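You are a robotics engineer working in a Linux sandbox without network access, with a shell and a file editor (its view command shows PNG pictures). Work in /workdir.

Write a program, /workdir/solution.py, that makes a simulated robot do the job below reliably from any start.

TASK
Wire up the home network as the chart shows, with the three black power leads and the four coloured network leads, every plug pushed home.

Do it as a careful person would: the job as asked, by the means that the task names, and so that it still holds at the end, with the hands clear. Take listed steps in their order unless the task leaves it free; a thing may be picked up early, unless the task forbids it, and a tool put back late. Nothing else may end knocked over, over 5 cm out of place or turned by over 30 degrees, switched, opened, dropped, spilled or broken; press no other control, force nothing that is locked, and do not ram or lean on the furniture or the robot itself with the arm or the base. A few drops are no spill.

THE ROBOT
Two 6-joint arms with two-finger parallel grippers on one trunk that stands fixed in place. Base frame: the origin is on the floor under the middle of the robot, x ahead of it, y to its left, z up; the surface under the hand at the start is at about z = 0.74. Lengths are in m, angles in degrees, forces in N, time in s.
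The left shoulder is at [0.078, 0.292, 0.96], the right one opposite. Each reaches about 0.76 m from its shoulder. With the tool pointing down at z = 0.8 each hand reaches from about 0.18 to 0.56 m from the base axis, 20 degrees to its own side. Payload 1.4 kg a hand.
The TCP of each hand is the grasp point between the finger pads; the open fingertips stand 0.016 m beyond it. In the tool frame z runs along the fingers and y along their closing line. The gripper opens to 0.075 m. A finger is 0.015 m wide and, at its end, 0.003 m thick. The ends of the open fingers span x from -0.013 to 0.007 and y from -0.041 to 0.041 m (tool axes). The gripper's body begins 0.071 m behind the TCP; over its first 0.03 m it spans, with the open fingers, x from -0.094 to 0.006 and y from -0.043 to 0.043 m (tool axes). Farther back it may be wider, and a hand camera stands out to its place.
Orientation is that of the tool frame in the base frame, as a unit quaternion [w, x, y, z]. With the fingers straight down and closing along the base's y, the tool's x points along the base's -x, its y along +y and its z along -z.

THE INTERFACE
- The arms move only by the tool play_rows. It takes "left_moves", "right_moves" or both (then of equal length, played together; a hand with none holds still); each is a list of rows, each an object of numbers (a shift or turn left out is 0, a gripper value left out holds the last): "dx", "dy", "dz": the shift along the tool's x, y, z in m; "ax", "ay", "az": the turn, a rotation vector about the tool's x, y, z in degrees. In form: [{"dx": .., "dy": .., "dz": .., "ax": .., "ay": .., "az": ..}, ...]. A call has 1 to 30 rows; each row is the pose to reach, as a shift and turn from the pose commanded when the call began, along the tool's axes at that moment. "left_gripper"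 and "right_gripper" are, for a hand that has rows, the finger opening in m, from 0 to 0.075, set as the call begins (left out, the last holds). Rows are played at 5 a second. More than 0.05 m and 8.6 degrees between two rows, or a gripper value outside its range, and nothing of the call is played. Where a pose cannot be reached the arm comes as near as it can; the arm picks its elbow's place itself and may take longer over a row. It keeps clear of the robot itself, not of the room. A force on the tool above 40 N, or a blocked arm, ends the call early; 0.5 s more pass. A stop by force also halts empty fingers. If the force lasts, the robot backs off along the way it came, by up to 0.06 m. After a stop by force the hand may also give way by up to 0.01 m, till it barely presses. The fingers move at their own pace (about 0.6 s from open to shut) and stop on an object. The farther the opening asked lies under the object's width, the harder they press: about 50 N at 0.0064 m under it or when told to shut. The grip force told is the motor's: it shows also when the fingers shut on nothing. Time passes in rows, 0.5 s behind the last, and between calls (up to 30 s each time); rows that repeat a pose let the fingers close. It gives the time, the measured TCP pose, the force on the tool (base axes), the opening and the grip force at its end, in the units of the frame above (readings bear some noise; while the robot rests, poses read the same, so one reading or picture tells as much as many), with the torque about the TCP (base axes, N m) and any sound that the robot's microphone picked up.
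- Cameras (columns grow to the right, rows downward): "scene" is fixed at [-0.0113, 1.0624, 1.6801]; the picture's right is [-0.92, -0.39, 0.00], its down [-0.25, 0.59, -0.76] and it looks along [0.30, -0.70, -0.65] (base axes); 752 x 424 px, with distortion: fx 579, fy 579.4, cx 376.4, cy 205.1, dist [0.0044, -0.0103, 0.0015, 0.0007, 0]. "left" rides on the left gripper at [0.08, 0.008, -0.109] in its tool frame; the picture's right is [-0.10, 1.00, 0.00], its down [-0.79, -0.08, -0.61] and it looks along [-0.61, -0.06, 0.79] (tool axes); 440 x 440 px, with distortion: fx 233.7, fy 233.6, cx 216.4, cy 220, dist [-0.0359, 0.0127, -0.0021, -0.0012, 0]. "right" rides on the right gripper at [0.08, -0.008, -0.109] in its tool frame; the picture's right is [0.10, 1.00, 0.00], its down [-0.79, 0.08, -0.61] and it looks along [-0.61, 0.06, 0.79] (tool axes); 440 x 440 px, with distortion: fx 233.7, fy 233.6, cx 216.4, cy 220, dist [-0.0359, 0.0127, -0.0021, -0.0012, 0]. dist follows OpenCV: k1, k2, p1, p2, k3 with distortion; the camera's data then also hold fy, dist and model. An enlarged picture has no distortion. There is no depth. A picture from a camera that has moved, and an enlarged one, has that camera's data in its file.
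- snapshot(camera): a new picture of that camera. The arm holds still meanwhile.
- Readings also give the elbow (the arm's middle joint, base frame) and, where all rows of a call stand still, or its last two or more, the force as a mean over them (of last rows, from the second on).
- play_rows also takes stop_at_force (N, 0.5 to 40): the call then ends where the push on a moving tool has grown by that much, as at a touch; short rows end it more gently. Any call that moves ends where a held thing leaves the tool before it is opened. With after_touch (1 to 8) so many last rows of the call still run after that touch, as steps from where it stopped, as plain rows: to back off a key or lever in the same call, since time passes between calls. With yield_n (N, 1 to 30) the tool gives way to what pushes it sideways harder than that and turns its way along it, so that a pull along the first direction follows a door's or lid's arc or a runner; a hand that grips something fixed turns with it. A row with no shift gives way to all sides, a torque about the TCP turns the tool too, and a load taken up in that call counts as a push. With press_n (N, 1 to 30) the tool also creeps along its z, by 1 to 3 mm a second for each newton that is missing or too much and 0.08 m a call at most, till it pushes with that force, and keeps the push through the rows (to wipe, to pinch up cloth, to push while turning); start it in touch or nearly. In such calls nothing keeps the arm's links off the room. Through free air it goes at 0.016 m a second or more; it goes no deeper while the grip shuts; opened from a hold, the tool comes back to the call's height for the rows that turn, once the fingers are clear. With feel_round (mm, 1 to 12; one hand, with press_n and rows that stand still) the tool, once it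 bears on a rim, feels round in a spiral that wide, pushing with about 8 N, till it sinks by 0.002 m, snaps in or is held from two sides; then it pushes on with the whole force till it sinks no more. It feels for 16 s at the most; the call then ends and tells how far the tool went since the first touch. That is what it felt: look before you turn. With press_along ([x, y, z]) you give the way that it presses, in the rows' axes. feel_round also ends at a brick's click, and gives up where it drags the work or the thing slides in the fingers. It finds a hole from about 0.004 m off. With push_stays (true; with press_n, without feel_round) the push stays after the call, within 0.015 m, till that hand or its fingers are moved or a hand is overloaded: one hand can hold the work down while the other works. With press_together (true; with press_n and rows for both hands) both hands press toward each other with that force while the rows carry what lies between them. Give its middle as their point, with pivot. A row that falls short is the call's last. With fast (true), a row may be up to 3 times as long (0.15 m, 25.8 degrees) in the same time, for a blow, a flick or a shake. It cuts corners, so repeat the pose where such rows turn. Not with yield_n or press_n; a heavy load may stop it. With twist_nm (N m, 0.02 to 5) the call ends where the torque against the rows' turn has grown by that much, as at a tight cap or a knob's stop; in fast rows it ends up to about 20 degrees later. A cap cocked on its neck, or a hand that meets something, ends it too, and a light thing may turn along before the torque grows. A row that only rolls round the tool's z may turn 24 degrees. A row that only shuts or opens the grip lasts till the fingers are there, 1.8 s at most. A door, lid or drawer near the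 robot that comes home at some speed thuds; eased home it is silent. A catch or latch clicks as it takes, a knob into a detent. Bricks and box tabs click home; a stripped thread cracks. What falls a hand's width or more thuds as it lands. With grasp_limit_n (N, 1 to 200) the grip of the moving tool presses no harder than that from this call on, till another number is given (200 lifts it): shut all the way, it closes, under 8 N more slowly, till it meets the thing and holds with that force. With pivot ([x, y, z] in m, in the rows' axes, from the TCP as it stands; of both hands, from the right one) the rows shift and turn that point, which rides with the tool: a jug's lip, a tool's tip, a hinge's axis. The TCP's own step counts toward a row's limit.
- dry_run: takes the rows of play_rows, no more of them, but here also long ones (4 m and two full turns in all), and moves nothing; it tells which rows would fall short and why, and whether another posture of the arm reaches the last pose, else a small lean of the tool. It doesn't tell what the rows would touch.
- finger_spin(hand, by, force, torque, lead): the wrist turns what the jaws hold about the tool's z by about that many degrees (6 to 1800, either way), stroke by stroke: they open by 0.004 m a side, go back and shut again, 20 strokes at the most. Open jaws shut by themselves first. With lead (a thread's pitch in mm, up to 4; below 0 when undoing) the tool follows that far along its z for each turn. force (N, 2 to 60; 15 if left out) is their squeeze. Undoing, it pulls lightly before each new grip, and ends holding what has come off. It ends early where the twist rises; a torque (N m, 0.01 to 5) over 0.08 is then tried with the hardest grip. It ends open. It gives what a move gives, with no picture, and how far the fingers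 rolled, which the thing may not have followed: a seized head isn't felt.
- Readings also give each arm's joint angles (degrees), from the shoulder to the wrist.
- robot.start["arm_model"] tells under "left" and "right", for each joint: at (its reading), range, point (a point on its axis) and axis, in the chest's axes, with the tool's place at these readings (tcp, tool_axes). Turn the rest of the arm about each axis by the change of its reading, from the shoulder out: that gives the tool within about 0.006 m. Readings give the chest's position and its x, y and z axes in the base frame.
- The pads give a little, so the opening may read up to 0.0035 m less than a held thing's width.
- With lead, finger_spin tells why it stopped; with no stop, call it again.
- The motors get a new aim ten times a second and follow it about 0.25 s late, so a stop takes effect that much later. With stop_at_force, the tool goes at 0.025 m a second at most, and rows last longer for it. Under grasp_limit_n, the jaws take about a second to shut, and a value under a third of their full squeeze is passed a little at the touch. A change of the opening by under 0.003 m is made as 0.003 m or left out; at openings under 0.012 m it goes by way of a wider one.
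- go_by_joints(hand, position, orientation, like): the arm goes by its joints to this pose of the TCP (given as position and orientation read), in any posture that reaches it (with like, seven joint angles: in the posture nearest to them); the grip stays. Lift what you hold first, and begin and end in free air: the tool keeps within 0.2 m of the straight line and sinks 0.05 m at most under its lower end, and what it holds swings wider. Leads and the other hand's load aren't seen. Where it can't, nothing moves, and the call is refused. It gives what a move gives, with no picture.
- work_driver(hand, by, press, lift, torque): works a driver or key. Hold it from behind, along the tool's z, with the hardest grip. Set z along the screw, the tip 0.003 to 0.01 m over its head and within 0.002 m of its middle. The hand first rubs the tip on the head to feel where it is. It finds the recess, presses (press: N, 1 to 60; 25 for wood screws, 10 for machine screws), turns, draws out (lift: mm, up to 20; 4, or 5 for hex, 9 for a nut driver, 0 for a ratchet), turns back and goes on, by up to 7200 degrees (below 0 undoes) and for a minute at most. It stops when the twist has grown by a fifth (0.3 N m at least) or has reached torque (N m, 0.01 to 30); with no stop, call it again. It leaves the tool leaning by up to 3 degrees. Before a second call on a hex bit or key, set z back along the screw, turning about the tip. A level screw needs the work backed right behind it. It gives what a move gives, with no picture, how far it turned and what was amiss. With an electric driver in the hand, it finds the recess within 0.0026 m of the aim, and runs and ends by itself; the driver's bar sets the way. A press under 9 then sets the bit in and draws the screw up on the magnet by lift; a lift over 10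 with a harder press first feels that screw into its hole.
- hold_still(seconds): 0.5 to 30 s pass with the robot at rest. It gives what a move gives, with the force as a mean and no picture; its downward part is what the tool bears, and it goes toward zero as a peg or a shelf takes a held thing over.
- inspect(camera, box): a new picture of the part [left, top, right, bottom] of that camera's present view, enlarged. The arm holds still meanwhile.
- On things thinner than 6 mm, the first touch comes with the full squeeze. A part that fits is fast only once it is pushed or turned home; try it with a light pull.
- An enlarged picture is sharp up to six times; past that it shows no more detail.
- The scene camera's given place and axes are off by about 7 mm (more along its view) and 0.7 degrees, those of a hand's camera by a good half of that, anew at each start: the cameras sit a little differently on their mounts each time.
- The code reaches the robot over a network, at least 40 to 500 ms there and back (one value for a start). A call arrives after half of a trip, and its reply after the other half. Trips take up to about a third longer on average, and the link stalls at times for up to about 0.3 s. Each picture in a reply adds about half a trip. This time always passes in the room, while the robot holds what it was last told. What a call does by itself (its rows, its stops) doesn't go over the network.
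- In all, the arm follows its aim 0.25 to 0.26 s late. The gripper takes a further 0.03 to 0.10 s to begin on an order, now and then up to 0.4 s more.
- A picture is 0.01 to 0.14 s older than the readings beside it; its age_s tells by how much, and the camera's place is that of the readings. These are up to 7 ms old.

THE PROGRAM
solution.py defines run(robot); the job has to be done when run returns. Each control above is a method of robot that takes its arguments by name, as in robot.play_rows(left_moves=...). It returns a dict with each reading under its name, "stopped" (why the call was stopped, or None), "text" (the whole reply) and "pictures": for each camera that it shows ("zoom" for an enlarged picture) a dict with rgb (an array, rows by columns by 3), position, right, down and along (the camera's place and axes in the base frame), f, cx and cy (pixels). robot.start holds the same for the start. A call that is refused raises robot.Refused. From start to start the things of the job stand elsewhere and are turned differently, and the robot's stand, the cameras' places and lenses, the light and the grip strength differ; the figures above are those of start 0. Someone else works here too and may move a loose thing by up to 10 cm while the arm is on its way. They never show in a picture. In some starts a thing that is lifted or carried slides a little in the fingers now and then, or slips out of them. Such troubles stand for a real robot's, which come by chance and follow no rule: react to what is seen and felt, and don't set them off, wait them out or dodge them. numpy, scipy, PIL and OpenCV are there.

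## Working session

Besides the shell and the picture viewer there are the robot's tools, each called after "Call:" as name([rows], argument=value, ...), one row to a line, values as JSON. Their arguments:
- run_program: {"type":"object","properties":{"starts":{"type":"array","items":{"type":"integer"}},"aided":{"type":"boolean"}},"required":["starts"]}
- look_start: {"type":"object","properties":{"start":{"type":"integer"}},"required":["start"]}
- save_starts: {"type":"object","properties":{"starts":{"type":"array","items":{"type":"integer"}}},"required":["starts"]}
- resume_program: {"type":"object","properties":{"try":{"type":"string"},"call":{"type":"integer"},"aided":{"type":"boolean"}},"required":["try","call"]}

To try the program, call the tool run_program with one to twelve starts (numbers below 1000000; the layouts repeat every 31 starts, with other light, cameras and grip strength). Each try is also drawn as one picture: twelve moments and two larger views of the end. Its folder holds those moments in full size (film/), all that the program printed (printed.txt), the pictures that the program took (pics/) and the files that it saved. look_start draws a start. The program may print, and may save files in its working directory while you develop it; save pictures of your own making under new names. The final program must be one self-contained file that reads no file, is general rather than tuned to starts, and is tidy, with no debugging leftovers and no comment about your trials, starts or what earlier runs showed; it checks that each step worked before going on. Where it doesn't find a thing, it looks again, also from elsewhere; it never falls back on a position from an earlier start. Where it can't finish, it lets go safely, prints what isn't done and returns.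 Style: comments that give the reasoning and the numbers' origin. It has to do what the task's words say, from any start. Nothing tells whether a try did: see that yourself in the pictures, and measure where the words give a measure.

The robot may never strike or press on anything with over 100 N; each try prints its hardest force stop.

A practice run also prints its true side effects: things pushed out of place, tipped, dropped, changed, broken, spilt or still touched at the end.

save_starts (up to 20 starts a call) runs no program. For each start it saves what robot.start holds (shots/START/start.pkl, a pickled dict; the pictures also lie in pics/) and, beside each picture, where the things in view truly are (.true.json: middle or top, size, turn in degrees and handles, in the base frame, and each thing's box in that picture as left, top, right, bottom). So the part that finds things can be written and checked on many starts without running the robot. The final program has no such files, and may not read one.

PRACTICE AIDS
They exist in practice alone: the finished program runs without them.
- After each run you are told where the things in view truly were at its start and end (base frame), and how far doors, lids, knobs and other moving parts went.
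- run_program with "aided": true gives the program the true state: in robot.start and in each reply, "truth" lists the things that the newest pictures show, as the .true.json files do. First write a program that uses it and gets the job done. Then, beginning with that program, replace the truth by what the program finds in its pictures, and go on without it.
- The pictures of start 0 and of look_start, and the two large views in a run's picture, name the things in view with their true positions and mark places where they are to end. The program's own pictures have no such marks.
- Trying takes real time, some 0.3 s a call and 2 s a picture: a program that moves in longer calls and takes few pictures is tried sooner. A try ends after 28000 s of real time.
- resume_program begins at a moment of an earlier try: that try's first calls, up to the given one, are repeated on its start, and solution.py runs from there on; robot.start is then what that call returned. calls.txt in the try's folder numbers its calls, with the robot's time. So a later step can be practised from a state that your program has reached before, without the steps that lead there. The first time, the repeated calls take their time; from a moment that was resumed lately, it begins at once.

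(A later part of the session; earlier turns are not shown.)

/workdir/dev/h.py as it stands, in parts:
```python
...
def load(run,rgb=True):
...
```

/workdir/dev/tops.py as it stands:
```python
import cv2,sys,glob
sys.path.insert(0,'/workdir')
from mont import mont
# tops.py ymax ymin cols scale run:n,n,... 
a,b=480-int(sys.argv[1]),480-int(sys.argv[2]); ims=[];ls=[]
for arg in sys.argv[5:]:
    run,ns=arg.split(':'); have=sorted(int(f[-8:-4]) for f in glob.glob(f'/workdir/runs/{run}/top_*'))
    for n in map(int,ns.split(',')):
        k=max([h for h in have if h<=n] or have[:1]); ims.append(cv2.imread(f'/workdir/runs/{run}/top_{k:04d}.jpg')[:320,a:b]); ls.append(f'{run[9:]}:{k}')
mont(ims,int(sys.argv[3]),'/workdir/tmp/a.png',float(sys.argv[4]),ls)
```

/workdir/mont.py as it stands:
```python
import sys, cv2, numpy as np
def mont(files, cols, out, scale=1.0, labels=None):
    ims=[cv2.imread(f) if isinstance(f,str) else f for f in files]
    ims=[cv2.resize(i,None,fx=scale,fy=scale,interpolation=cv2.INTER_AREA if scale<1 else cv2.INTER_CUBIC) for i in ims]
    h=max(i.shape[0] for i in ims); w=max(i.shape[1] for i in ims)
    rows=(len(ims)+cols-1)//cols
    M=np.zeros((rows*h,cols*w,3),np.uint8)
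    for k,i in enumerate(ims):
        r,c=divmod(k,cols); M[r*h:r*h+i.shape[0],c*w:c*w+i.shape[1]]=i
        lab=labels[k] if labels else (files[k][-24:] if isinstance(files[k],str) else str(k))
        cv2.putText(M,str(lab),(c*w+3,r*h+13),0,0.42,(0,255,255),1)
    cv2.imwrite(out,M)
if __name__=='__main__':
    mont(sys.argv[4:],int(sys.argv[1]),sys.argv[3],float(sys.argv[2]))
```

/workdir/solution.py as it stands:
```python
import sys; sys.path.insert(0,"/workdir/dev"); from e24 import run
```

Call:
resume_program(try="040_start119", call=840)

```text
start 119: the program ran to its end; ended at 1788 s after 265 calls; force stops 0; side effects: none; picture: runs/048_start119/film.png
truly, at the start (base frame, m): network lead middle [0.25, 0.21, 0.743]; network plug middle [0.353, 0.242, 0.746], turned -88.0 degrees; network plug middle [0.356, 0.188, 0.746], turned -88.0 degrees; power lead middle [0.344, 0.246, 0.746]; power plug middle [0.446, 0.254, 0.746], turned -117.0 degrees; power plug middle [0.421, 0.206, 0.746], turned -117.0 degrees; power lead middle [0.315, 0.117, 0.743]; power plug middle [0.41, 0.166, 0.746], turned -77.0 degrees; power plug middle [0.422, 0.113, 0.746], turned -77.0 degrees; network lead middle [0.328, 0.008, 0.743]; network plug middle [0.433, 0.034, 0.746], turned -90.0 degrees; network plug middle [0.433, -0.02, 0.746], turned -90.0 degrees; power lead middle [0.308, -0.081, 0.743]; power plug middle [0.411, -0.05, 0.746], turned -88.0 degrees; power plug middle [0.413, -0.104, 0.746], turned -88.0 degrees; network lead middle [0.315, -0.158, 0.743]
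truly, at the end (base frame, m): network lead middle [0.398, 0.272, 0.772]; network plug middle [0.497, 0.342, 0.785], turned -90.0 degrees; power lead middle [0.438, 0.171, 0.777]; power plug middle [0.495, 0.064, 0.785], turned -91.0 degrees; power lead middle [0.41, 0.133, 0.769]; power plug middle [0.495, 0.026, 0.785], turned -91.0 degrees; network lead middle [0.412, 0.005, 0.771]; network plug middle [0.496, 0.119, 0.785], turned -89.0 degrees; network plug middle [0.496, -0.107, 0.785], turned -91.0 degrees; power lead middle [0.395, -0.039, 0.764]; power plug middle [0.495, -0.012, 0.785], turned -90.0 degrees; power plug middle [0.495, -0.069, 0.785], turned -90.0 degrees; network lead middle [0.399, -0.213, 0.767]; network plug middle [0.496, -0.145, 0.785], turned -90.0 degrees; network plug middle [0.496, -0.284, 0.785], turned -90.0 degrees; network lead middle [0.394, -0.211, 0.769]
All seven leads are plugged in as the chart shows.
```

```bash
cd /workdir/dev; rm -f ../tmp/a.png; R=$(ls ../runs | tail -1); python brief.py $R | cut -c1-170;  python tops.py 420 -100 3 1.0 $R:$(ls ../runs/$R | grep top_ | head -3 | sed 's/top_0*//; s/.jpg//' | paste -sd,)
```

```text
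 (find [(1.15)] 0.27)
25 black modem 9V N inf (-344,20,6|180,-0) shift 0.79 left -240 21 25 07 -136 160 18 g2.2 laid
 (find [(1.24)] 0.22)
47 black modem 9V N inf (-226,180,6|174,-1) shift 0.44 left -182 176 18 003 -114 197 18 g1.9 laid
76 black modem 9V l 0.35 (-84,228,6|58,-5) g10.8 HOME
126 red modem LAN l 0.0 (-117,394,7|-6,-0) o(-152,277,7|-35,-0) g12.7 HOME
166 red router WAN l 2.0 (-114,221,21|-57,11) shift 0.34 left -149 279 18 013 -161 275 18 g2.9 laid
188 red router WAN l 0.0 (-83,219,6|-48,1) g13.0 HOME
```

View /workdir/tmp/a.png

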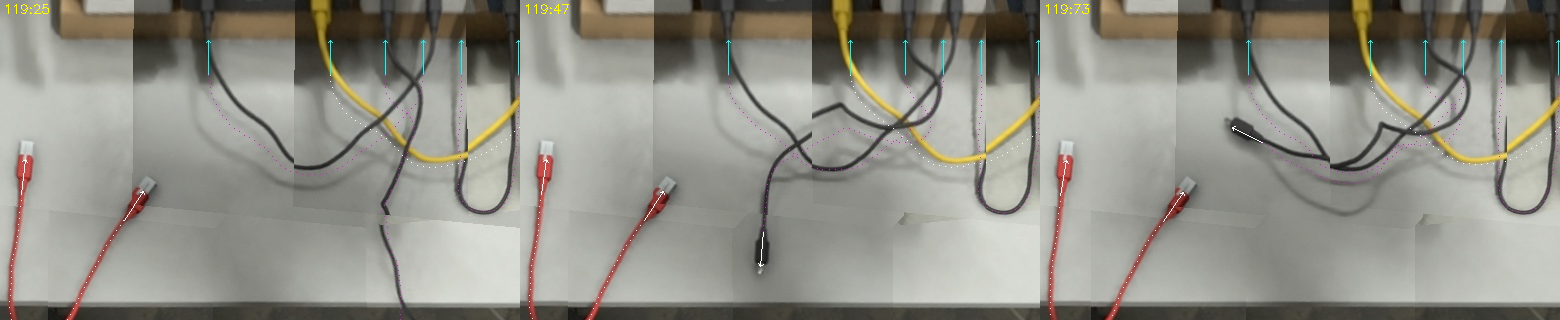

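```bash
cd /workdir; echo 'import sys; sys.path.insert(0,"/workdir/dev"); from w import run' > solution.py
```

```text
(no output)
```

Call:
run_program(starts=[57,150,181,212,161,192,133,164,142,173,147,151])

```text
start 57: the program ran to its end; ended at 1622 s after 965 calls; force stops 0; side effects: none; picture: runs/049_start57/film.png
truly, at the start (base frame, m): network lead middle [0.25, 0.21, 0.743]; network plug middle [0.353, 0.242, 0.746], turned -88.0 degrees; network plug middle [0.356, 0.188, 0.746], turned -88.0 degrees; power lead middle [0.344, 0.246, 0.746]; power plug middle [0.446, 0.254, 0.746], turned -117.0 degrees; power plug middle [0.421, 0.206, 0.746], turned -117.0 degrees; power lead middle [0.315, 0.117, 0.743]; power plug middle [0.41, 0.166, 0.746], turned -77.0 degrees; power plug middle [0.422, 0.113, 0.746], turned -77.0 degrees; network lead middle [0.328, 0.008, 0.743]; network plug middle [0.433, 0.034, 0.746], turned -90.0 degrees; network plug middle [0.433, -0.02, 0.746], turned -90.0 degrees; power lead middle [0.308, -0.081, 0.743]; power plug middle [0.411, -0.05, 0.746], turned -88.0 degrees; power plug middle [0.413, -0.104, 0.746], turned -88.0 degrees; network lead middle [0.315, -0.158, 0.743]
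truly, at the end (base frame, m): network lead middle [0.399, 0.27, 0.771]; network plug middle [0.497, 0.342, 0.785], turned -91.0 degrees; power lead middle [0.42, 0.176, 0.773]; power plug middle [0.495, 0.064, 0.785], turned -91.0 degrees; power lead middle [0.41, 0.133, 0.769]; power plug middle [0.495, 0.026, 0.785], turned -91.0 degrees; network lead middle [0.412, 0.006, 0.773]; network plug middle [0.496, 0.119, 0.785], turned -89.0 degrees; network plug middle [0.496, -0.107, 0.785], turned -92.0 degrees; power lead middle [0.395, -0.039, 0.764]; power plug middle [0.495, -0.012, 0.785], turned -90.0 degrees; power plug middle [0.495, -0.069, 0.785], turned -90.0 degrees; network lead middle [0.399, -0.213, 0.766]; network plug middle [0.496, -0.145, 0.785], turned -89.0 degrees; network plug middle [0.496, -0.284, 0.785], turned -90.0 degrees; network lead middle [0.394, -0.211, 0.768]
All seven leads are plugged in as the chart shows.
END 14 CLEAR 8 laid 9

start 150: the program ran to its end; ended at 1828 s after 989 calls; force stops 0; side effects: none; picture: runs/049_start150/film.png
truly, at the start (base frame, m): network lead middle [0.25, 0.21, 0.743]; network plug middle [0.353, 0.242, 0.746], turned -88.0 degrees; network plug middle [0.356, 0.188, 0.746], turned -88.0 degrees; power lead middle [0.344, 0.246, 0.746]; power plug middle [0.446, 0.254, 0.746], turned -117.0 degrees; power plug middle [0.421, 0.206, 0.746], turned -117.0 degrees; power lead middle [0.315, 0.117, 0.743]; power plug middle [0.41, 0.166, 0.746], turned -77.0 degrees; power plug middle [0.422, 0.113, 0.746], turned -77.0 degrees; network lead middle [0.328, 0.008, 0.743]; network plug middle [0.433, 0.034, 0.746], turned -90.0 degrees; network plug middle [0.433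, -0.02, 0.746], turned -90.0 degrees; power lead middle [0.308, -0.081, 0.743]; power plug middle [0.411, -0.05, 0.746], turned -88.0 degrees; power plug middle [0.413, -0.104, 0.746], turned -88.0 degrees; network lead middle [0.315, -0.158, 0.743]
truly, at the end (base frame, m): network lead middle [0.398, 0.27, 0.771]; network plug middle [0.497, 0.342, 0.785], turned -90.0 degrees; network plug middle [0.496, 0.201, 0.785], turned -91.0 degrees; power lead middle [0.423, 0.175, 0.774]; power plug middle [0.495, 0.302, 0.785], turned -89.0 degrees; power plug middle [0.495, 0.064, 0.785], turned -90.0 degrees; power lead middle [0.411, 0.133, 0.769]; power plug middle [0.495, 0.241, 0.785], turned -90.0 degrees; power plug middle [0.495, 0.026, 0.785], turned -90.0 degrees; network lead middle [0.412, 0.005, 0.773]; network plug middle [0.496, 0.119, 0.785], turned -89.0 degrees; network plug middle [0.496, -0.107, 0.785], turned -90.0 degrees; power lead middle [0.395, -0.038, 0.765]; power plug middle [0.495, -0.012, 0.785], turned -90.0 degrees; power plug middle [0.495, -0.069, 0.785], turned -90.0 degrees; network lead middle [0.398, -0.213, 0.768]
All seven leads are plugged in as the chart shows.
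END 14 CLEAR 8 laid 9

start 181: the program ran to its end; ended at 1776 s after 1055 calls; force stops 0; side effects: none; picture: runs/049_start181/film.png
truly, at the start (base frame, m): network lead middle [0.25, 0.21, 0.743]; network plug middle [0.353, 0.242, 0.746], turned -88.0 degrees; network plug middle [0.356, 0.188, 0.746], turned -88.0 degrees; power lead middle [0.344, 0.246, 0.746]; power plug middle [0.446, 0.254, 0.746], turned -117.0 degrees; power plug middle [0.421, 0.206, 0.746], turned -117.0 degrees; power lead middle [0.315, 0.117, 0.743]; power plug middle [0.41, 0.166, 0.746], turned -77.0 degrees; power plug middle [0.422, 0.113, 0.746], turned -77.0 degrees; network lead middle [0.328, 0.008, 0.743]; network plug middle [0.433, 0.034, 0.746], turned -90.0 degrees; network plug middle [0.433, -0.02, 0.746], turned -90.0 degrees; power lead middle [0.308, -0.081, 0.743]; power plug middle [0.411, -0.05, 0.746], turned -88.0 degrees; power plug middle [0.413, -0.104, 0.746], turned -88.0 degrees; network lead middle [0.315, -0.158, 0.743]
truly, at the end (base frame, m): network lead middle [0.399, 0.27, 0.771]; network plug middle [0.497, 0.201, 0.785], turned -90.0 degrees; power lead middle [0.42, 0.177, 0.773]; power plug middle [0.495, 0.064, 0.785], turned -90.0 degrees; power lead middle [0.411, 0.133, 0.768]; power plug middle [0.495, 0.241, 0.785], turned -90.0 degrees; power plug middle [0.495, 0.026, 0.785], turned -90.0 degrees; network lead middle [0.412, 0.005, 0.772]; network plug middle [0.496, 0.118, 0.785], turned -88.0 degrees; network plug middle [0.496, -0.107, 0.785], turned -92.0 degrees; power lead middle [0.395, -0.038, 0.764]; power plug middle [0.495, -0.012, 0.785], turned -90.0 degrees; power plug middle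 [0.495, -0.069, 0.785], turned -89.0 degrees; network lead middle [0.399, -0.214, 0.767]; network plug middle [0.496, -0.145, 0.785], turned -89.0 degrees; network plug middle [0.496, -0.284, 0.785], turned -90.0 degrees
Looking afresh: stopped in row 4 (left hand): the held thing left the tool
All seven leads are plugged in as the chart shows.
END 14 TROUBLE 1 CLEAR 8 laid 9 failed 2

start 212: the program ran to its end; ended at 2076 s after 1132 calls; force stops 0; side effects: none; picture: runs/049_start212/film.png
truly, at the start (base frame, m): network lead middle [0.25, 0.21, 0.743]; network plug middle [0.353, 0.242, 0.746], turned -88.0 degrees; network plug middle [0.356, 0.188, 0.746], turned -88.0 degrees; power lead middle [0.344, 0.246, 0.746]; power plug middle [0.446, 0.254, 0.746], turned -117.0 degrees; power plug middle [0.421, 0.206, 0.746], turned -117.0 degrees; power lead middle [0.315, 0.117, 0.743]; power plug middle [0.41, 0.166, 0.746], turned -77.0 degrees; power plug middle [0.422, 0.113, 0.746], turned -77.0 degrees; network lead middle [0.328, 0.008, 0.743]; network plug middle [0.433, 0.034, 0.746], turned -90.0 degrees; network plug middle [0.433, -0.02, 0.746], turned -90.0 degrees; power lead middle [0.308, -0.081, 0.743]; power plug middle [0.411, -0.05, 0.746], turned -88.0 degrees; power plug middle [0.413, -0.104, 0.746], turned -88.0 degrees; network lead middle [0.315, -0.158, 0.743]
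truly, at the end (base frame, m): network lead middle [0.399, 0.272, 0.769]; network plug middle [0.497, 0.342, 0.785], turned -90.0 degrees; network plug middle [0.497, 0.201, 0.785], turned -90.0 degrees; power lead middle [0.425, 0.172, 0.772]; power plug middle [0.495, 0.302, 0.785], turned -137.0 degrees; power plug middle [0.495, 0.064, 0.785], turned -90.0 degrees; power lead middle [0.413, 0.134, 0.766]; power plug middle [0.495, 0.241, 0.785], turned -90.0 degrees; power plug middle [0.495, 0.026, 0.785], turned -90.0 degrees; network lead middle [0.412, 0.005, 0.772]; network plug middle [0.497, 0.118, 0.785], turned -89.0 degrees; network plug middle [0.496, -0.107, 0.785], turned -91.0 degrees; power lead middle [0.395, -0.038, 0.764]; power plug middle [0.495, -0.012, 0.785], turned -90.0 degrees; power plug middle [0.495, -0.069, 0.785], turned -90.0 degrees; network lead middle [0.398, -0.213, 0.769]
Looking afresh: the black plug doesn't sit in the fingers as it should
All seven leads are plugged in as the chart shows.
END 14 TROUBLE 1 CLEAR 11 laid 11 failed 2

start 161: the program ran to its end; ended at 1625 s after 989 calls; force stops 0; side effects: none; picture: runs/049_start161/film.png
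truly, at the start (base frame, m): network lead middle [0.405, 0.259, 0.763]; network plug middle [0.488, 0.324, 0.75], turned -142.0 degrees; network plug middle [0.506, 0.275, 0.748], turned 12.0 degrees; power lead middle [0.402, 0.289, 0.746]; power plug middle [0.491, 0.228, 0.747], turned -138.0 degrees; power plug middle [0.447, 0.194, 0.746], turned -138.0 degrees; power lead middle [0.383, 0.04, 0.743]; power plug middle [0.453, 0.119, 0.746], turned -55.0 degrees; power plug middle [0.485, 0.075, 0.746], turned -55.0 degrees; network lead middle [0.398, -0.008, 0.754]; network plug middle [0.503, 0.016, 0.746], turned -106.0 degrees; network plug middle [0.488, -0.035, 0.746], turned -106.0 degrees; power lead middle [0.306, -0.045, 0.743]; power plug middle [0.408, -0.014, 0.746], turned -85.0 degrees; power plug middle [0.411, -0.068, 0.746], turned -89.0 degrees; network lead middle [0.397, -0.266, 0.743]
truly, at the end (base frame, m): network lead middle [0.449, 0.221, 0.769]; network plug middle [0.547, 0.292, 0.785], turned -90.0 degrees; network plug middle [0.546, 0.151, 0.785], turned -90.0 degrees; power lead middle [0.511, 0.136, 0.799]; power plug middle [0.545, 0.014, 0.785], turned 87.0 degrees; power plug middle [0.545, 0.252, 0.785], turned 88.0 degrees; power lead middle [0.459, 0.083, 0.775]; power plug middle [0.545, 0.191, 0.785], turned -90.0 degrees; power plug middle [0.545, -0.024, 0.785], turned -90.0 degrees; network lead middle [0.467, -0.049, 0.779]; network plug middle [0.547, 0.069, 0.785], turned -90.0 degrees; network plug middle [0.546, -0.157, 0.785], turned -91.0 degrees; power lead middle [0.445, -0.094, 0.764]; power plug middle [0.545, -0.062, 0.785], turned -89.0 degrees; power plug middle [0.545, -0.119, 0.785], turned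 -90.0 degrees; network lead middle [0.448, -0.263, 0.768]
Looking afresh: the fingers didn't shut on the cable
All seven leads are plugged in as the chart shows.
END 14 TROUBLE 1 FLIP 4 CLEAR 4 laid 7

start 192: the program ran to its end; ended at 1687 s after 1093 calls; force stops 0; side effects: none; picture: runs/049_start192/film.png
truly, at the start (base frame, m): network lead middle [0.405, 0.26, 0.763]; network plug middle [0.488, 0.324, 0.75], turned -142.0 degrees; network plug middle [0.506, 0.275, 0.748], turned 12.0 degrees; power lead middle [0.402, 0.29, 0.746]; power plug middle [0.491, 0.228, 0.747], turned -138.0 degrees; power plug middle [0.447, 0.194, 0.746], turned -138.0 degrees; power lead middle [0.383, 0.04, 0.743]; power plug middle [0.453, 0.119, 0.746], turned -55.0 degrees; power plug middle [0.485, 0.075, 0.746], turned -55.0 degrees; network lead middle [0.398, -0.008, 0.754]; network plug middle [0.503, 0.017, 0.746], turned -106.0 degrees; network plug middle [0.488, -0.035, 0.746], turned -106.0 degrees; power lead middle [0.306, -0.045, 0.743]; power plug middle [0.408, -0.014, 0.746], turned -85.0 degrees; power plug middle [0.411, -0.068, 0.746], turned -89.0 degrees; network lead middle [0.397, -0.266, 0.743]
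truly, at the end (base frame, m): network lead middle [0.448, 0.218, 0.773]; network plug middle [0.546, 0.292, 0.785], turned -90.0 degrees; network plug middle [0.546, 0.151, 0.785], turned -90.0 degrees; power lead middle [0.465, 0.13, 0.776]; power plug middle [0.545, 0.014, 0.785], turned 90.0 degrees; power plug middle [0.542, 0.251, 0.785], turned 92.0 degrees; power lead middle [0.459, 0.083, 0.773]; power plug middle [0.545, 0.191, 0.785], turned -89.0 degrees; power plug middle [0.545, -0.024, 0.785], turned -90.0 degrees; network lead middle [0.467, -0.048, 0.779]; network plug middle [0.546, 0.069, 0.785], turned -89.0 degrees; network plug middle [0.546, -0.157, 0.785], turned -91.0 degrees; power lead middle [0.445, -0.095, 0.765]; power plug middle [0.544, -0.062, 0.785], turned -89.0 degrees; power plug middle [0.545, -0.119, 0.785], turned -90.0 degrees; network lead middle [0.448, -0.263, 0.768]
Looking afresh: stopped in row 3 (right hand): the arm was blocked
All seven leads are plugged in as the chart shows.
END 14 TROUBLE 1 ENDWISE 1 FLIP 4 CLEAR 5 laid 9 failed 1

start 133: the program ran to its end; ended at 3370 s after 2027 calls; force stops 0; side effects: none; picture: runs/049_start133/film.png
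truly, at the start (base frame, m): network lead middle [0.361, 0.282, 0.743]; network plug middle [0.452, 0.336, 0.746], turned -72.0 degrees; network plug middle [0.468, 0.289, 0.746], turned -73.0 degrees; power lead middle [0.404, 0.19, 0.743]; power plug middle [0.509, 0.207, 0.746], turned -91.0 degrees; power plug middle [0.505, 0.153, 0.746], turned -98.0 degrees; power lead middle [0.41, 0.05, 0.743]; power plug middle [0.501, 0.107, 0.746], turned -71.0 degrees; power plug middle [0.517, 0.055, 0.746], turned -74.0 degrees; network lead middle [0.354, -0.031, 0.744]; network plug middle [0.458, -0.033, 0.746], turned 96.0 degrees; network plug middle [0.441, -0.075, 0.748], turned 55.0 degrees; power lead middle [0.403, -0.176, 0.743]; power plug middle [0.5, -0.132, 0.746], turned -80.0 degrees; power plug middle [0.509, -0.186, 0.746], turned -80.0 degrees; network lead middle [0.298, -0.215, 0.747]
truly, at the end (base frame, m): network lead middle [0.449, 0.22, 0.771]; network plug middle [0.546, 0.292, 0.785], turned -90.0 degrees; network plug middle [0.547, 0.151, 0.785], turned -90.0 degrees; power lead middle [0.466, 0.132, 0.774]; power plug middle [0.545, 0.252, 0.785], turned -90.0 degrees; power plug middle [0.545, 0.014, 0.785], turned -90.0 degrees; power lead middle [0.46, 0.083, 0.77]; power plug middle [0.545, 0.191, 0.785], turned -90.0 degrees; power plug middle [0.545, -0.024, 0.785], turned -90.0 degrees; network lead middle [0.463, -0.045, 0.771]; network plug middle [0.547, 0.069, 0.785], turned -90.0 degrees; network plug middle [0.546, -0.157, 0.785], turned -91.0 degrees; power lead middle [0.445, -0.089, 0.763]; power plug middle [0.545, -0.062, 0.785], turned -90.0 degrees; power plug middle [0.545, -0.119, 0.785], turned -90.0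 degrees; network lead middle [0.504, -0.246, 0.802]
Looking afresh: stopped in row 3 (right hand): the arm was blocked
Looking afresh: stopped in row 3 (right hand): the arm was blocked
Looking afresh: stopped in row 3 (right hand): the arm was blocked
Looking afresh: stopped in row 3 (right hand): the arm was blocked
Looking afresh: stopped in row 3 (right hand): the arm was blocked
Looking afresh: stopped in row 3 (right hand): the arm was blocked
Looking afresh: stopped in row 3 (right hand): the arm was blocked
Looking afresh: stopped in row 3 (right hand): the arm was blocked
Looking afresh: stopped in row 3 (right hand): the arm was blocked
Looking afresh: stopped in row 3 (right hand): the arm was blocked
Looking afresh: stopped in row 3 (right hand): the arm was blocked
Looking afresh: stopped in row 3 (right hand): the arm was blocked
All seven leads are plugged in as the chart shows.
END 14 TROUBLE 12 REGRIP 1 FLIP 6 CLEAR 10 laid 15 failed 2

start 164: the program ran to its end; ended at 1869 s after 1196 calls; force stops 0; side effects: none; picture: runs/049_start164/film.png
truly, at the start (base frame, m): network lead middle [0.361, 0.282, 0.743]; network plug middle [0.452, 0.336, 0.746], turned -72.0 degrees; network plug middle [0.468, 0.289, 0.746], turned -73.0 degrees; power lead middle [0.404, 0.19, 0.743]; power plug middle [0.509, 0.207, 0.746], turned -91.0 degrees; power plug middle [0.505, 0.153, 0.746], turned -98.0 degrees; power lead middle [0.41, 0.05, 0.743]; power plug middle [0.501, 0.107, 0.746], turned -71.0 degrees; power plug middle [0.517, 0.055, 0.746], turned -74.0 degrees; network lead middle [0.354, -0.031, 0.744]; network plug middle [0.458, -0.033, 0.746], turned 96.0 degrees; network plug middle [0.441, -0.075, 0.748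], turned 55.0 degrees; power lead middle [0.403, -0.176, 0.743]; power plug middle [0.5, -0.132, 0.746], turned -80.0 degrees; power plug middle [0.509, -0.186, 0.746], turned -80.0 degrees; network lead middle [0.298, -0.215, 0.747]
truly, at the end (base frame, m): network lead middle [0.449, 0.22, 0.77]; network plug middle [0.547, 0.151, 0.785], turned -90.0 degrees; power lead middle [0.466, 0.133, 0.773]; power plug middle [0.545, 0.252, 0.785], turned -90.0 degrees; power plug middle [0.545, 0.014, 0.785], turned -91.0 degrees; power lead middle [0.46, 0.083, 0.769]; power plug middle [0.545, 0.191, 0.785], turned -90.0 degrees; power plug middle [0.545, -0.024, 0.785], turned -90.0 degrees; network lead middle [0.463, -0.045, 0.77]; network plug middle [0.547, 0.069, 0.785], turned -90.0 degrees; network plug middle [0.546, -0.157, 0.785], turned -90.0 degrees; power lead middle [0.446, -0.099, 0.762]; power plug middle [0.545, -0.062, 0.785], turned -90.0 degrees; power plug middle [0.544, -0.119, 0.784], turned -90.0 degrees; network lead middle [0.45, -0.266, 0.763]; network plug middle [0.546, -0.195, 0.785], turned -90.0 degrees
All seven leads are plugged in as the chart shows.
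END 14 FLIP 6 CLEAR 11 laid 15

start 142: the program ran to its end; ended at 1588 s after 1075 calls; force stops 0; side effects: none; picture: runs/049_start142/film.png
truly, at the start (base frame, m): network lead middle [0.321, 0.236, 0.743]; network plug middle [0.422, 0.273, 0.746], turned -85.0 degrees; network plug middle [0.428, 0.219, 0.746], turned -85.0 degrees; power lead middle [0.319, 0.142, 0.743]; power plug middle [0.425, 0.158, 0.746], turned -96.0 degrees; power plug middle [0.419, 0.105, 0.746], turned -96.0 degrees; power lead middle [0.354, 0.016, 0.743]; power plug middle [0.458, 0.044, 0.746], turned -90.0 degrees; power plug middle [0.458, -0.011, 0.746], turned -90.0 degrees; network lead middle [0.295, 0.001, 0.745]; network plug middle [0.399, 0.033, 0.746], turned -87.0 degrees; network plug middle [0.4, -0.021, 0.746], turned -87.0 degrees; power lead middle [0.266, -0.127, 0.743]; power plug middle [0.353, -0.066, 0.746], turned -70.0 degrees; power plug middle [0.372, -0.117, 0.746], turned -70.0 degrees; network lead middle [0.273, -0.302, 0.743]
truly, at the end (base frame, m): network lead middle [0.398, 0.17, 0.771]; network plug middle [0.496, 0.242, 0.785], turned -91.0 degrees; network plug middle [0.497, 0.101, 0.785], turned -90.0 degrees; power lead middle [0.415, 0.082, 0.775]; power plug middle [0.495, 0.202, 0.785], turned -90.0 degrees; power plug middle [0.495, -0.036, 0.785], turned -91.0 degrees; power lead middle [0.412, 0.029, 0.769]; power plug middle [0.495, 0.141, 0.785], turned -90.0 degrees; power plug middle [0.495, -0.074, 0.785], turned -90.0 degrees; network lead middle [0.413, -0.089, 0.773]; network plug middle [0.495, 0.019, 0.785], turned -90.0 degrees; network plug middle [0.496, -0.207, 0.785],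 turned -93.0 degrees; power lead middle [0.395, -0.144, 0.764]; power plug middle [0.495, -0.112, 0.785], turned -90.0 degrees; power plug middle [0.495, -0.169, 0.785], turned -90.0 degrees; network lead middle [0.399, -0.313, 0.767]
Looking afresh: the green plug has slid in the fingers
All seven leads are plugged in as the chart shows.
END 14 TROUBLE 1 FLIP 4 CLEAR 7 laid 10

start 173: the program ran to its end; ended at 1777 s after 1169 calls; force stops 0; side effects: none; picture: runs/049_start173/film.png
truly, at the start (base frame, m): network lead middle [0.321, 0.236, 0.743]; network plug middle [0.422, 0.273, 0.746], turned -85.0 degrees; network plug middle [0.428, 0.219, 0.746], turned -85.0 degrees; power lead middle [0.319, 0.142, 0.743]; power plug middle [0.425, 0.158, 0.746], turned -96.0 degrees; power plug middle [0.419, 0.105, 0.746], turned -96.0 degrees; power lead middle [0.354, 0.016, 0.743]; power plug middle [0.458, 0.044, 0.746], turned -90.0 degrees; power plug middle [0.458, -0.011, 0.746], turned -90.0 degrees; network lead middle [0.295, 0.001, 0.745]; network plug middle [0.399, 0.033, 0.746], turned -87.0 degrees; network plug middle [0.4, -0.021, 0.746], turned -87.0 degrees; power lead middle [0.266, -0.127, 0.743]; power plug middle [0.353, -0.066, 0.746], turned -70.0 degrees; power plug middle [0.372, -0.117, 0.746], turned -70.0 degrees; network lead middle [0.273, -0.302, 0.743]
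truly, at the end (base frame, m): network lead middle [0.399, 0.17, 0.77]; network plug middle [0.497, 0.242, 0.785], turned -90.0 degrees; network plug middle [0.497, 0.101, 0.785], turned -90.0 degrees; power lead middle [0.416, 0.082, 0.773]; power plug middle [0.495, 0.202, 0.785], turned -90.0 degrees; power plug middle [0.495, -0.036, 0.785], turned -91.0 degrees; power lead middle [0.423, 0.021, 0.761]; power plug middle [0.495, 0.141, 0.785], turned -90.0 degrees; power plug middle [0.495, -0.074, 0.785], turned -90.0 degrees; network lead middle [0.413, -0.094, 0.772]; network plug middle [0.496, 0.018, 0.785], turned -89.0 degrees; network plug middle [0.496, -0.207, 0.785], turned -91.0 degrees; power lead middle [0.395, -0.144, 0.764]; power plug middle [0.495, -0.112, 0.785], turned -90.0 degrees; power plug middle [0.495, -0.169, 0.785], turned -90.0 degrees; network lead middle [0.398, -0.313, 0.767]
Looking afresh: the fingers didn't shut on the cable
Looking afresh: a black plug isn't where it was seen
All seven leads are plugged in as the chart shows.
END 14 TROUBLE 2 FLIP 4 CLEAR 9 laid 11 failed 2

start 147: the program ran to its end; ended at 1370 s after 934 calls; force stops 0; side effects: none; picture: runs/049_start147/film.png
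truly, at the start (base frame, m): network lead middle [0.376, 0.397, 0.743]; network plug middle [0.481, 0.422, 0.746], turned -91.0 degrees; network plug middle [0.48, 0.368, 0.746], turned -91.0 degrees; power lead middle [0.349, 0.255, 0.744]; power plug middle [0.449, 0.294, 0.746], turned -83.0 degrees; power plug middle [0.455, 0.24, 0.746], turned -83.0 degrees; power lead middle [0.41, 0.221, 0.743]; power plug middle [0.509, 0.261, 0.746], turned -83.0 degrees; power plug middle [0.516, 0.207, 0.746], turned -83.0 degrees; network lead middle [0.399, 0.094, 0.743]; network plug middle [0.504, 0.119, 0.746], turned -91.0 degrees; network plug middle [0.503, 0.065, 0.746], turned -91.0 degrees; power lead middle [0.385, -0.044, 0.743]; power plug middle [0.489, -0.017, 0.746], turned -90.0 degrees; power plug middle [0.489, -0.071, 0.746], turned -90.0 degrees; network lead middle [0.362, -0.18, 0.743]
truly, at the end (base frame, m): network lead middle [0.449, 0.32, 0.771]; network plug middle [0.547, 0.392, 0.785], turned -90.0 degrees; network plug middle [0.547, 0.251, 0.785], turned -90.0 degrees; power lead middle [0.468, 0.233, 0.773]; power plug middle [0.545, 0.352, 0.785], turned -90.0 degrees; power plug middle [0.545, 0.114, 0.785], turned -174.0 degrees; power lead middle [0.462, 0.183, 0.768]; power plug middle [0.545, 0.291, 0.785], turned -90.0 degrees; power plug middle [0.545, 0.076, 0.785], turned -90.0 degrees; network lead middle [0.462, 0.056, 0.772]; network plug middle [0.547, 0.169, 0.785], turned -90.0 degrees; network plug middle [0.546, -0.057, 0.785], turned -91.0 degrees; power lead middle [0.445, 0.012, 0.764]; power plug middle [0.545, 0.038, 0.785], turned -90.0 degrees; power plug middle [0.545, -0.019, 0.785], turned -90.0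 degrees; network lead middle [0.448, -0.164, 0.768]
All seven leads are plugged in as the chart shows.
END 14 CLEAR 7 laid 8

start 151: the program ran to its end; ended at 1497 s after 1010 calls; force stops 0; side effects: none; picture: runs/049_start151/film.png
truly, at the start (base frame, m): network lead middle [0.264, 0.296, 0.746]; network plug middle [0.336, 0.375, 0.746], turned -57.0 degrees; network plug middle [0.363, 0.337, 0.746], turned -53.0 degrees; power lead middle [0.268, 0.262, 0.743]; power plug middle [0.373, 0.262, 0.746], turned -104.0 degrees; power plug middle [0.366, 0.222, 0.746], turned -98.0 degrees; power lead middle [0.309, 0.105, 0.743]; power plug middle [0.408, 0.144, 0.746], turned -83.0 degrees; power plug middle [0.415, 0.09, 0.746], turned -83.0 degrees; network lead middle [0.258, -0.006, 0.743]; network plug middle [0.347, 0.054, 0.746], turned -70.0 degrees; network plug middle [0.365, 0.003, 0.746], turned -70.0 degrees; power lead middle [0.299, -0.095, 0.743]; power plug middle [0.395, -0.048, 0.746], turned -78.0 degrees; power plug middle [0.406, -0.101, 0.746], turned -78.0 degrees; network lead middle [0.246, -0.142, 0.745]
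truly, at the end (base frame, m): network lead middle [0.348, 0.271, 0.772]; network plug middle [0.447, 0.342, 0.785], turned -90.0 degrees; network plug middle [0.446, 0.201, 0.785], turned -91.0 degrees; power lead middle [0.366, 0.183, 0.774]; power plug middle [0.445, 0.302, 0.785], turned -90.0 degrees; power plug middle [0.445, 0.064, 0.785], turned -91.0 degrees; power lead middle [0.36, 0.134, 0.77]; power plug middle [0.445, 0.241, 0.785], turned -90.0 degrees; power plug middle [0.445, 0.026, 0.785], turned -91.0 degrees; network lead middle [0.362, 0.005, 0.772]; network plug middle [0.446, 0.118, 0.785], turned -89.0 degrees; network plug middle [0.446, -0.107, 0.785], turned -91.0 degrees; power lead middle [0.345, -0.039, 0.764]; power plug middle [0.445, -0.012, 0.785], turned -90.0 degrees; power plug middle [0.444, -0.069, 0.785], turned -90.0 degrees; network lead middle [0.348, -0.216, 0.769]
All seven leads are plugged in as the chart shows.
END 14 CLEAR 10 laid 10 failed 1
```

```bash
cd /workdir/dev; python brief.py 049_start133 0 1500 | cut -c1-200 | head -70; echo; python brief.py 049_start192 380 1100| cut -c1-200; grep "port " ../runs/049_start192/notes.txt | cut -c1-80 | head -3
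```

```text
91 FLIP yellow []
91 FLIP best_flip 0.07 right [-260. -18. 18.] [-240. -33. 23.] g3.2 laid
121 FLIP blue []
121 FLIP best_drag 2.64 right [-230. -184. 23.] [-145. -244. 26.] g2.7 laid
149 FLIP blue []
149 FLIP best_flip 0.06 right [-229. -270. 18.] [-240. -235. 23.] g3.2 laid
174 CLEAR red modem LAN 0.0 (-96,358,6|17,0) (-96,400,6|17,-0) left 0.0 g3.0 laid
194 CLEAR red modem LAN 0.0 (-80,311,6|4,-0) (-81,345,6|15,-0) left 0.0 g2.7 laid
213 CLEAR black modem 9V 0.0 (-37,228,6|-2,0) (-63,306,6|9,-0) left 0.0 g2.2 laid
236 CLEAR black modem 9V 0.03 (-41,175,6|-9,0) (-63,251,6|3,-0) left 0.03 g2.0 laid
260 CLEAR black router 12V 0.0 (-46,131,6|19,1) (-64,186,6|17,-0) left 0.0 g1.5 laid
289 CLEAR black router 12V 0.14 (-31,78,6|14,0) (-64,132,6|17,-0) left 0.14 g1.5 laid
313 CLEAR black backup 5V 0.03 (-46,-109,6|19,-0) (-64,-78,6|17,-0) right 0.03 g2.0 laid
345 CLEAR black backup 5V 0.04 (-39,-168,6|24,0) (-64,-132,6|17,-0) right 0.04 g2.0 laid
371 CLEAR green switch 3 0.07 (-187,-346,6|-76,-1) (-119,-409,6|-17,-0) right 0.07 g3.2 laid
399 CLEAR green switch 3 0.0 (-104,-289,6|10,-0) (-104,-351,6|-1,-0) right 0.0 g3.0 laid
422 blue wall LOFT r 0.0 (-78,-299,6|55,1) o(-172,-264,6|65,1) g12.7 HOME
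465 blue switch 2 r 0.0 (-172,-220,15|65,-5) g12.7 HOME
514 green switch 3 r 0.33 (-126,-296,6|14,0) o(-121,-411,6|-13,0) g12.7 HOME
564 green wall STUDY r 0.0 (-136,-379,7|-73,1) g12.7 tip[-0.8 -2.8] miss8 tip[-0.2 0. ] !616 stopped in row 3 (right hand): the arm was blocked; the comm
646 green wall STUDY r 0.0 (-109,-302,7|-55,0) g13.0 !683 stopped in row 3 (right hand): the arm was blocked; the comm
713 green wall STUDY r 0.0 (-95,-290,8|-42,2) g13.0 !752 stopped in row 3 (right hand): the arm was blocked; the comm
782 green wall STUDY r 0.5 (-89,-281,7|-37,1) g12.7 !820 stopped in row 3 (right hand): the arm was blocked; the comm
850 green wall STUDY r 1.0 (-89,-282,7|-36,1) shift 0.12 right -134 -249 18 004 -130 -241 18 g3.0 laid
874 green wall STUDY r 0.0 (-61,-281,7|-23,0) g12.7 !912 stopped in row 3 (right hand): the arm was blocked; the comm
942 green wall STUDY r 0.0 (-114,-286,8|-50,-3) g12.7 !979 stopped in row 3 (right hand): the arm was blocked; the comm
1009 green wall STUDY r 0.5 (-110,-285,7|-48,-3) g12.7 tip[-0.3 -0.9] !1048 stopped in row 3 (right hand): the arm was blocked; the comm
1078 black backup 5V r 0.0 (-68,-82,7|24,1) o(-57,-130,6|20,0) g11.0 HOME
1130 green wall STUDY r 1.0 (-114,-285,8|-48,1) shift 0.18 right -153 -238 18 007 -155 -232 18 g3.0 laid
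1155 green wall STUDY r 0.0 (-84,-296,7|-39,-0) g12.7 !1194 stopped in row 3 (right hand): the arm was blocked; the comm
1224 green wall STUDY r 0.0 (-120,-300,9|-48,-0) g13.0 !1261 stopped in row 3 (right hand): the arm was blocked; the comm
1291 green wall STUDY r 0.0 (-140,-289,8|-60,1) g12.7 !1332 stopped in row 3 (right hand): the arm was blocked; the comm
1362 green wall STUDY r 0.5 (-139,-278,8|-59,-0) g12.7 !1399 stopped in row 3 (right hand): the arm was blocked; the comm
1429 green wall STUDY r 0.0 (-162,-285,7|-69,-2) g12.7 !1465 stopped in row 3 (right hand): the arm was blocked; the comm
1495 green wall STUDY r 1.0 (-138,-283,8|-60,0)


387 green wall STUDY r 0.0 (-134,-377,7|-73,2) g12.8 tip0.1 -4.5] miss8 HOME
444 black switch 5V r 0.28 (-134,-46,6|1,-0) o(-136,8,7|5,1) g10.8 HOME
491 black backup 5V r 0.3 (-131,14,4|47,-12) g11.2 !534 stopped in row 3 (right hand): the arm was blocked; the comm
564 black backup 5V r 0.0 (-102,-48,6|31,-1) g10.8 tip0.7 -1.2] HOME
611 CLEAR red modem LAN 0.0 (-110,269,6|-33,-1) (-109,307,6|-17,-0) left 0.0 g2.8 laid
637 yellow router LAN2 l 0.0 (-44,37,6|-13,-1) o(-59,-14,6|-16,-0) g12.8 tip[-0.4 -1.1] HOME
684 yellow switch 1 r 0.41 (-72,-8,6|-54,2) g12.8 HOME
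735 black router 12V l 0.0 (-148,213,7|57,0) o(-66,134,6|23,1) g10.8 HOME
 (find [(1.61), (1.26)] 0.12)
781 black backup 12V l 0.0 (-60,130,7|-22,0) g10.8 HOME
826 ENDWISE (-82,246,5|-108,-8)
826 black modem 9V l 0.96 (-82,246,5|-108,-8) o(-101,224,6|-107,0) shift 0.29 left -62 304 18 013 -161 217 18 g1.6 laid
851 black modem 9V l 0.44 (-97,201,7|-35,0) o(-99,228,17|7,3) g10.8 HOME
 (find [(0.79)] 0.32)
892 black backup 9V N inf (-58,271,53|172,35) shift 0.64 left -91 239 43 026 -142 177 18 g2.0 laid
913 black backup 9V l 0.0 (-51,166,4|-2,-25) g10.8 tip[-0.1 -0.4] HOME
967 red router WAN l 0.0 (-108,308,6|-17,-1) o(-113,348,6|-47,-0) g12.8 HOME
1014 red modem LAN l 0.0 (-114,331,6|50,1) g12.8 HOME
1093 END 14 2037 318
#1052 port modem LAN [1.1 0.2 0. ] 0.82 empty 0.5
#1055 port modem 9V [-1.9 -0.1 -0.1] 0.91 empty 0.68
#1058 port router 12V [0.9 0.3 0.1] 0.61 empty 0.34
```

```bash
cd /workdir/dev; python brief.py 049_start133 1490 1640 | cut -c1-200; cat > t74.py <<'E'
from w import *
import sys
run=sys.argv[1]; L=load('/workdir/runs/'+run,False)
for n in range(int(sys.argv[2]),int(sys.argv[3])+1):
    nm,kw,r=L[n]
    if nm!='play_rows': print(n,nm); continue
    s='left' if 'left_moves' in kw else 'right'; m=kw[s+'_moves']
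    print(n,s,len(m),np.round(np.array(list(m[-1].values()))*[1e3,1e3,1e3,1,1,1],1),np.round(np.array(r[s+'_position'])*1e3,1),r[s+'_force'],r[s+'_joint angles'],r[s+'_finger_gap'],r['stopped'],r.get('heard') or '')
E
python t74.py 049_start133 672 685; python t74.py 049_start192 526 535; grep -n "^#6[4-8]" ../runs/049_start133/notes.txt | cut -c1-200; python - <<'E'
from w import *
L=load('/workdir/runs/049_start133',False); print(L[683][2]['text'])
E
```

```text
1495 green wall STUDY r 1.0 (-138,-283,8|-60,0) g12.7 miss28
1530 REGRIP HOME
1553 black switch 5V r 0.0 (-53,-138,7|-22,1) g10.7 HOME
1602 yellow router LAN2 l 0.38 (-134,124,6|52,1) o(-63,-8,8|22,-7) g12.7 HOME
672 right 3 [-16.1  -1.4   2.8   0.3  -2.9   0.1] [ 524.1 -290.1  806.3] [-4.6, -0.6, -1.8] [2.2, 31.7, 0.0, 111.9, -1.1, 92.1, -2.5] 0.0127 None 
673 right 3 [-17.1  -1.4   3.8   0.3  -3.    0.1] [ 528.3 -290.5  806.6] [-8.4, -0.9, -0.9] [2.2, 32.2, 0.0, 110.9, -1.0, 92.1, -2.5] 0.0127 None 
674 right 3 [-15.3  -1.4   2.6   0.3  -2.9   0.1] [ 530.  -290.8  807.3] [-10.8, 0.5, -1.9] [2.1, 32.5, 0.0, 110.1, -0.2, 92.2, -2.5] 0.0127 None 
675 right 3 [-15.3  -1.2   2.7   0.3  -3.    0.1] [ 531.9 -291.7  807.6] [-14.8, -1.1, 0.2] [2.1, 32.8, 0.0, 109.5, 0.2, 92.3, -2.6] 0.0127 None 
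676 right 3 [-15.3  -1.3   2.8   0.3  -3.    0.1] [ 533.1 -291.5  808.6] [-18.0, -0.1, -0.8] [2.1, 32.9, 0.0, 109.0, 0.6, 92.4, -2.6] 0.0127 None 
677 right 3 [-14.5  -1.3   2.2   0.3  -2.9   0.1] [ 534.4 -291.5  808.6] [-22.6, -1.4, 2.3] [2.1, 33.1, 0.0, 108.6, 0.8, 92.4, -2.6] 0.0127 None 
678 right 3 [-14.6  -1.3   2.3   0.3  -2.9   0.1] [ 535.1 -292.3  809.6] [-22.2, -0.1, 1.6] [2.0, 33.2, 0.0, 108.4, 1.0, 92.4, -2.7] 0.0127 None 
679 right 3 [-14.8  -1.3   2.3   0.3  -3.    0.1] [ 527.8 -292.2  806.2] [-1.3, 1.3, 1.6] [2.0, 33.3, 0.0, 107.5, 4.2, 92.2, -2.9] 0.0127 stopped in row 3 (right hand): the arm was blocked; the commanded pose is now the measured one 
680 right 15 [ 84.6  11.6 -43.9  16.3  -3.4  27.2] [ 442.  -287.3  794.3] [1.4, -0.7, 2.5] [8.5, 21.4, 0.0, 133.8, -10.7, 112.7, 30.1] 0.0127 None 
681 right 3 [22.9 -4.6 14.4  0.8  2.  -0.8] [ 433.4 -287.   768.9] [0.2, 0.1, 1.3] [8.8, 25.8, 0.0, 134.7, -13.7, 112.9, 30.2] 0.0127 None 
682 right 3 [0. 0. 0. 0. 0. 0.] [ 433.1 -286.9  767.7] [-1.1, 0.3, 1.9] [8.9, 26.0, 0.0, 134.7, -13.9, 112.9, 30.2] 0.0238 None 
683 right 4 [-55.8  -1.8 -69.9   0.    0.   -0. ] [ 430.2 -287.8  855.6] [-0.3, -0.1, -2.2] [8.8, 9.9, 0.0, 129.3, 7.7, 112.9, 30.1] 0.0238 None 
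684 right 13 [ -37.7 -191.6 -134.7  -10.2   33.9  -34. ] [ 291.2 -428.4  985.1] [-2.4, 1.2, -0.9] [-23.6, 2.1, 0.0, 100.9, 72.4, 91.0, -30.0] 0.0238 None 
685 right 8 [-127.6  -51.    80.8    2.1  -21.7    3.2] [ 426.2 -467.3  915.5] [-2.6, 1.2, 0.1] [-24.9, 16.3, 0.0, 101.6, 37.8, 82.4, -27.1] 0.0747 None 
526 right 3 [-14.7   2.5   2.3  -0.4  -2.8   1. ] [532.  -64.8 800.6] [-16.1, -3.0, -0.7] [28.8, 50.4, 0.0, 75.4, 28.3, 104.0, 26.7] 0.0108 None 
527 right 3 [-14.7   2.3   2.4  -0.3  -2.8   0.9] [533.1 -65.4 801.3] [-21.7, -2.1, -0.2] [28.6, 50.9, 0.0, 74.0, 29.6, 103.7, 26.5] 0.0108 None 
528 right 3 [-13.8   2.5   1.9  -0.4  -2.8   1. ] [533.9 -65.6 801.5] [-22.5, -2.2, 0.2] [28.5, 50.9, 0.0, 74.0, 29.4, 103.7, 26.5] 0.0108 None 
529 right 3 [-13.9   2.2   2.   -0.3  -2.8   1. ] [534.8 -65.9 801.9] [-18.6, 2.0, 3.3] [28.4, 51.0, 0.0, 73.8, 29.6, 103.4, 26.4] 0.0108 None 
530 right 3 [-14.    2.4   2.   -0.3  -2.8   1. ] [523.  -69.  797.9] [-2.2, -1.4, -0.5] [28.3, 51.2, 0.0, 73.4, 32.8, 102.1, 26.3] 0.0108 stopped in row 3 (right hand): the arm was blocked; the commanded pose is now the measured one 
531 right 13 [ 87.  -12.  -25.7 -14.9  -8.8 -24. ] [449.  -76.  784.5] [-0.3, -0.1, 2.1] [30.6, 32.5, 0.0, 116.9, -6.6, 92.6, 3.0] 0.0108 None 
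532 right 4 [28.5  3.3 10.9 -1.5  2.8 -0.4] [432.4 -82.  758. ] [-2.0, -0.5, 0.7] [30.5, 35.0, 0.0, 119.8, -9.6, 91.1, 2.5] 0.0108 None 
533 right 3 [0. 0. 0. 0. 0. 0.] [432.8 -81.6 758.2] [-1.2, -0.3, 0.7] [30.5, 35.0, 0.0, 119.7, -9.7, 91.1, 2.4] 0.024 None 
534 right 4 [-50.1   0.8 -72.7   0.    0.   -0. ] [431.3 -80.9 846.1] [0.3, 0.1, -2.1] [30.7, 21.8, 0.0, 114.8, 8.6, 91.1, 2.4] 0.024 None 
535 right 18 [ 179.6 -229.8 -293.     8.9   33.7   29.6] [ 264.3 -431.9  982.6] [-1.2, 0.6, -1.3] [-29.1, 2.5, 0.0, 101.4, 76.5, 88.7, -26.6] 0.024 None 
105:#646   plug [-109.  -302.     6.7][-54.9  -0.   10.3] hand [  8.5 -13.3 -78.8][-58.1  14.3  31.3] 0.94
106:#646   latch 12 11 0.94
107:#646 PLAN green wall STUDY right 0.0 (-109,-302,7|-55,0) other (0,-212,45|0,-0)
108:#649   plug [-109.  -304.     7.6][-54.5  -1.5   8.6] hand [  2.   -8.1 -86.1][ 0.3 -1.4  3.9] 0.96
109:#652   plug [-109.  -304.1    7.8][-54.5  -1.6   9.1] hand [  0.1  -4.2 -35.8][ 0.2 -0.4  5.7] 0.92
110:#652 grasp 0 0.028 0.0 0.0
111:#659 shut 0.013 [-0.6 -0.4  0.1] [ 0.  -0.1  0.4]
112:#662   plug [-117.2 -272.8   70.1][ -1.1 -28.8  -0.9] hand [ 0.5 -0.2  0.5][-0.6  2.  -0.1] 0.9
113:#683 TROUBLE stopped in row 3 (right hand): the arm was blocked; the commanded pose is now the measured
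clock: 1257.8
left_position: [0.252, 0.4335, 0.9843]
left_orientation: [-0.03, -0.02, 0.999, -0.002]
left_force: [-0.2, -0.3, 0.4]
left_ft_torque: [0.0, 0.01, 0.01]
left_finger_gap: 0.075
left_finger_force: 0.1
left_joint angles: [-29.0, 2.7, 0.0, 101.5, 78.9, 91.4, -26.7]
left_elbow: [0.0889, 0.3159, 1.2239]
right_position: [0.4302, -0.2878, 0.8556]
right_orientation: [0.327, 0.229, 0.913, -0.086]
right_force: [-0.3, -0.1, -2.2]
right_ft_torque: [-0.01, 0.0, -0.03]
right_finger_gap: 0.0238
right_finger_force: 0.1
right_joint angles: [8.8, 9.9, 0.0, 129.3, 7.7, 112.9, 30.1]
right_elbow: [0.125, -0.2901, 1.22]
right joints allow a turn about the tool's z of: [90.0, -150.0]
chest position: [-0.0, 0.0, 0.9601]
chest axes: [[1.0, 0.0, 0.0], [0.0, 1.0, 0.0], [0.0, 0.0, 1.0]]
stops so far: 2
```

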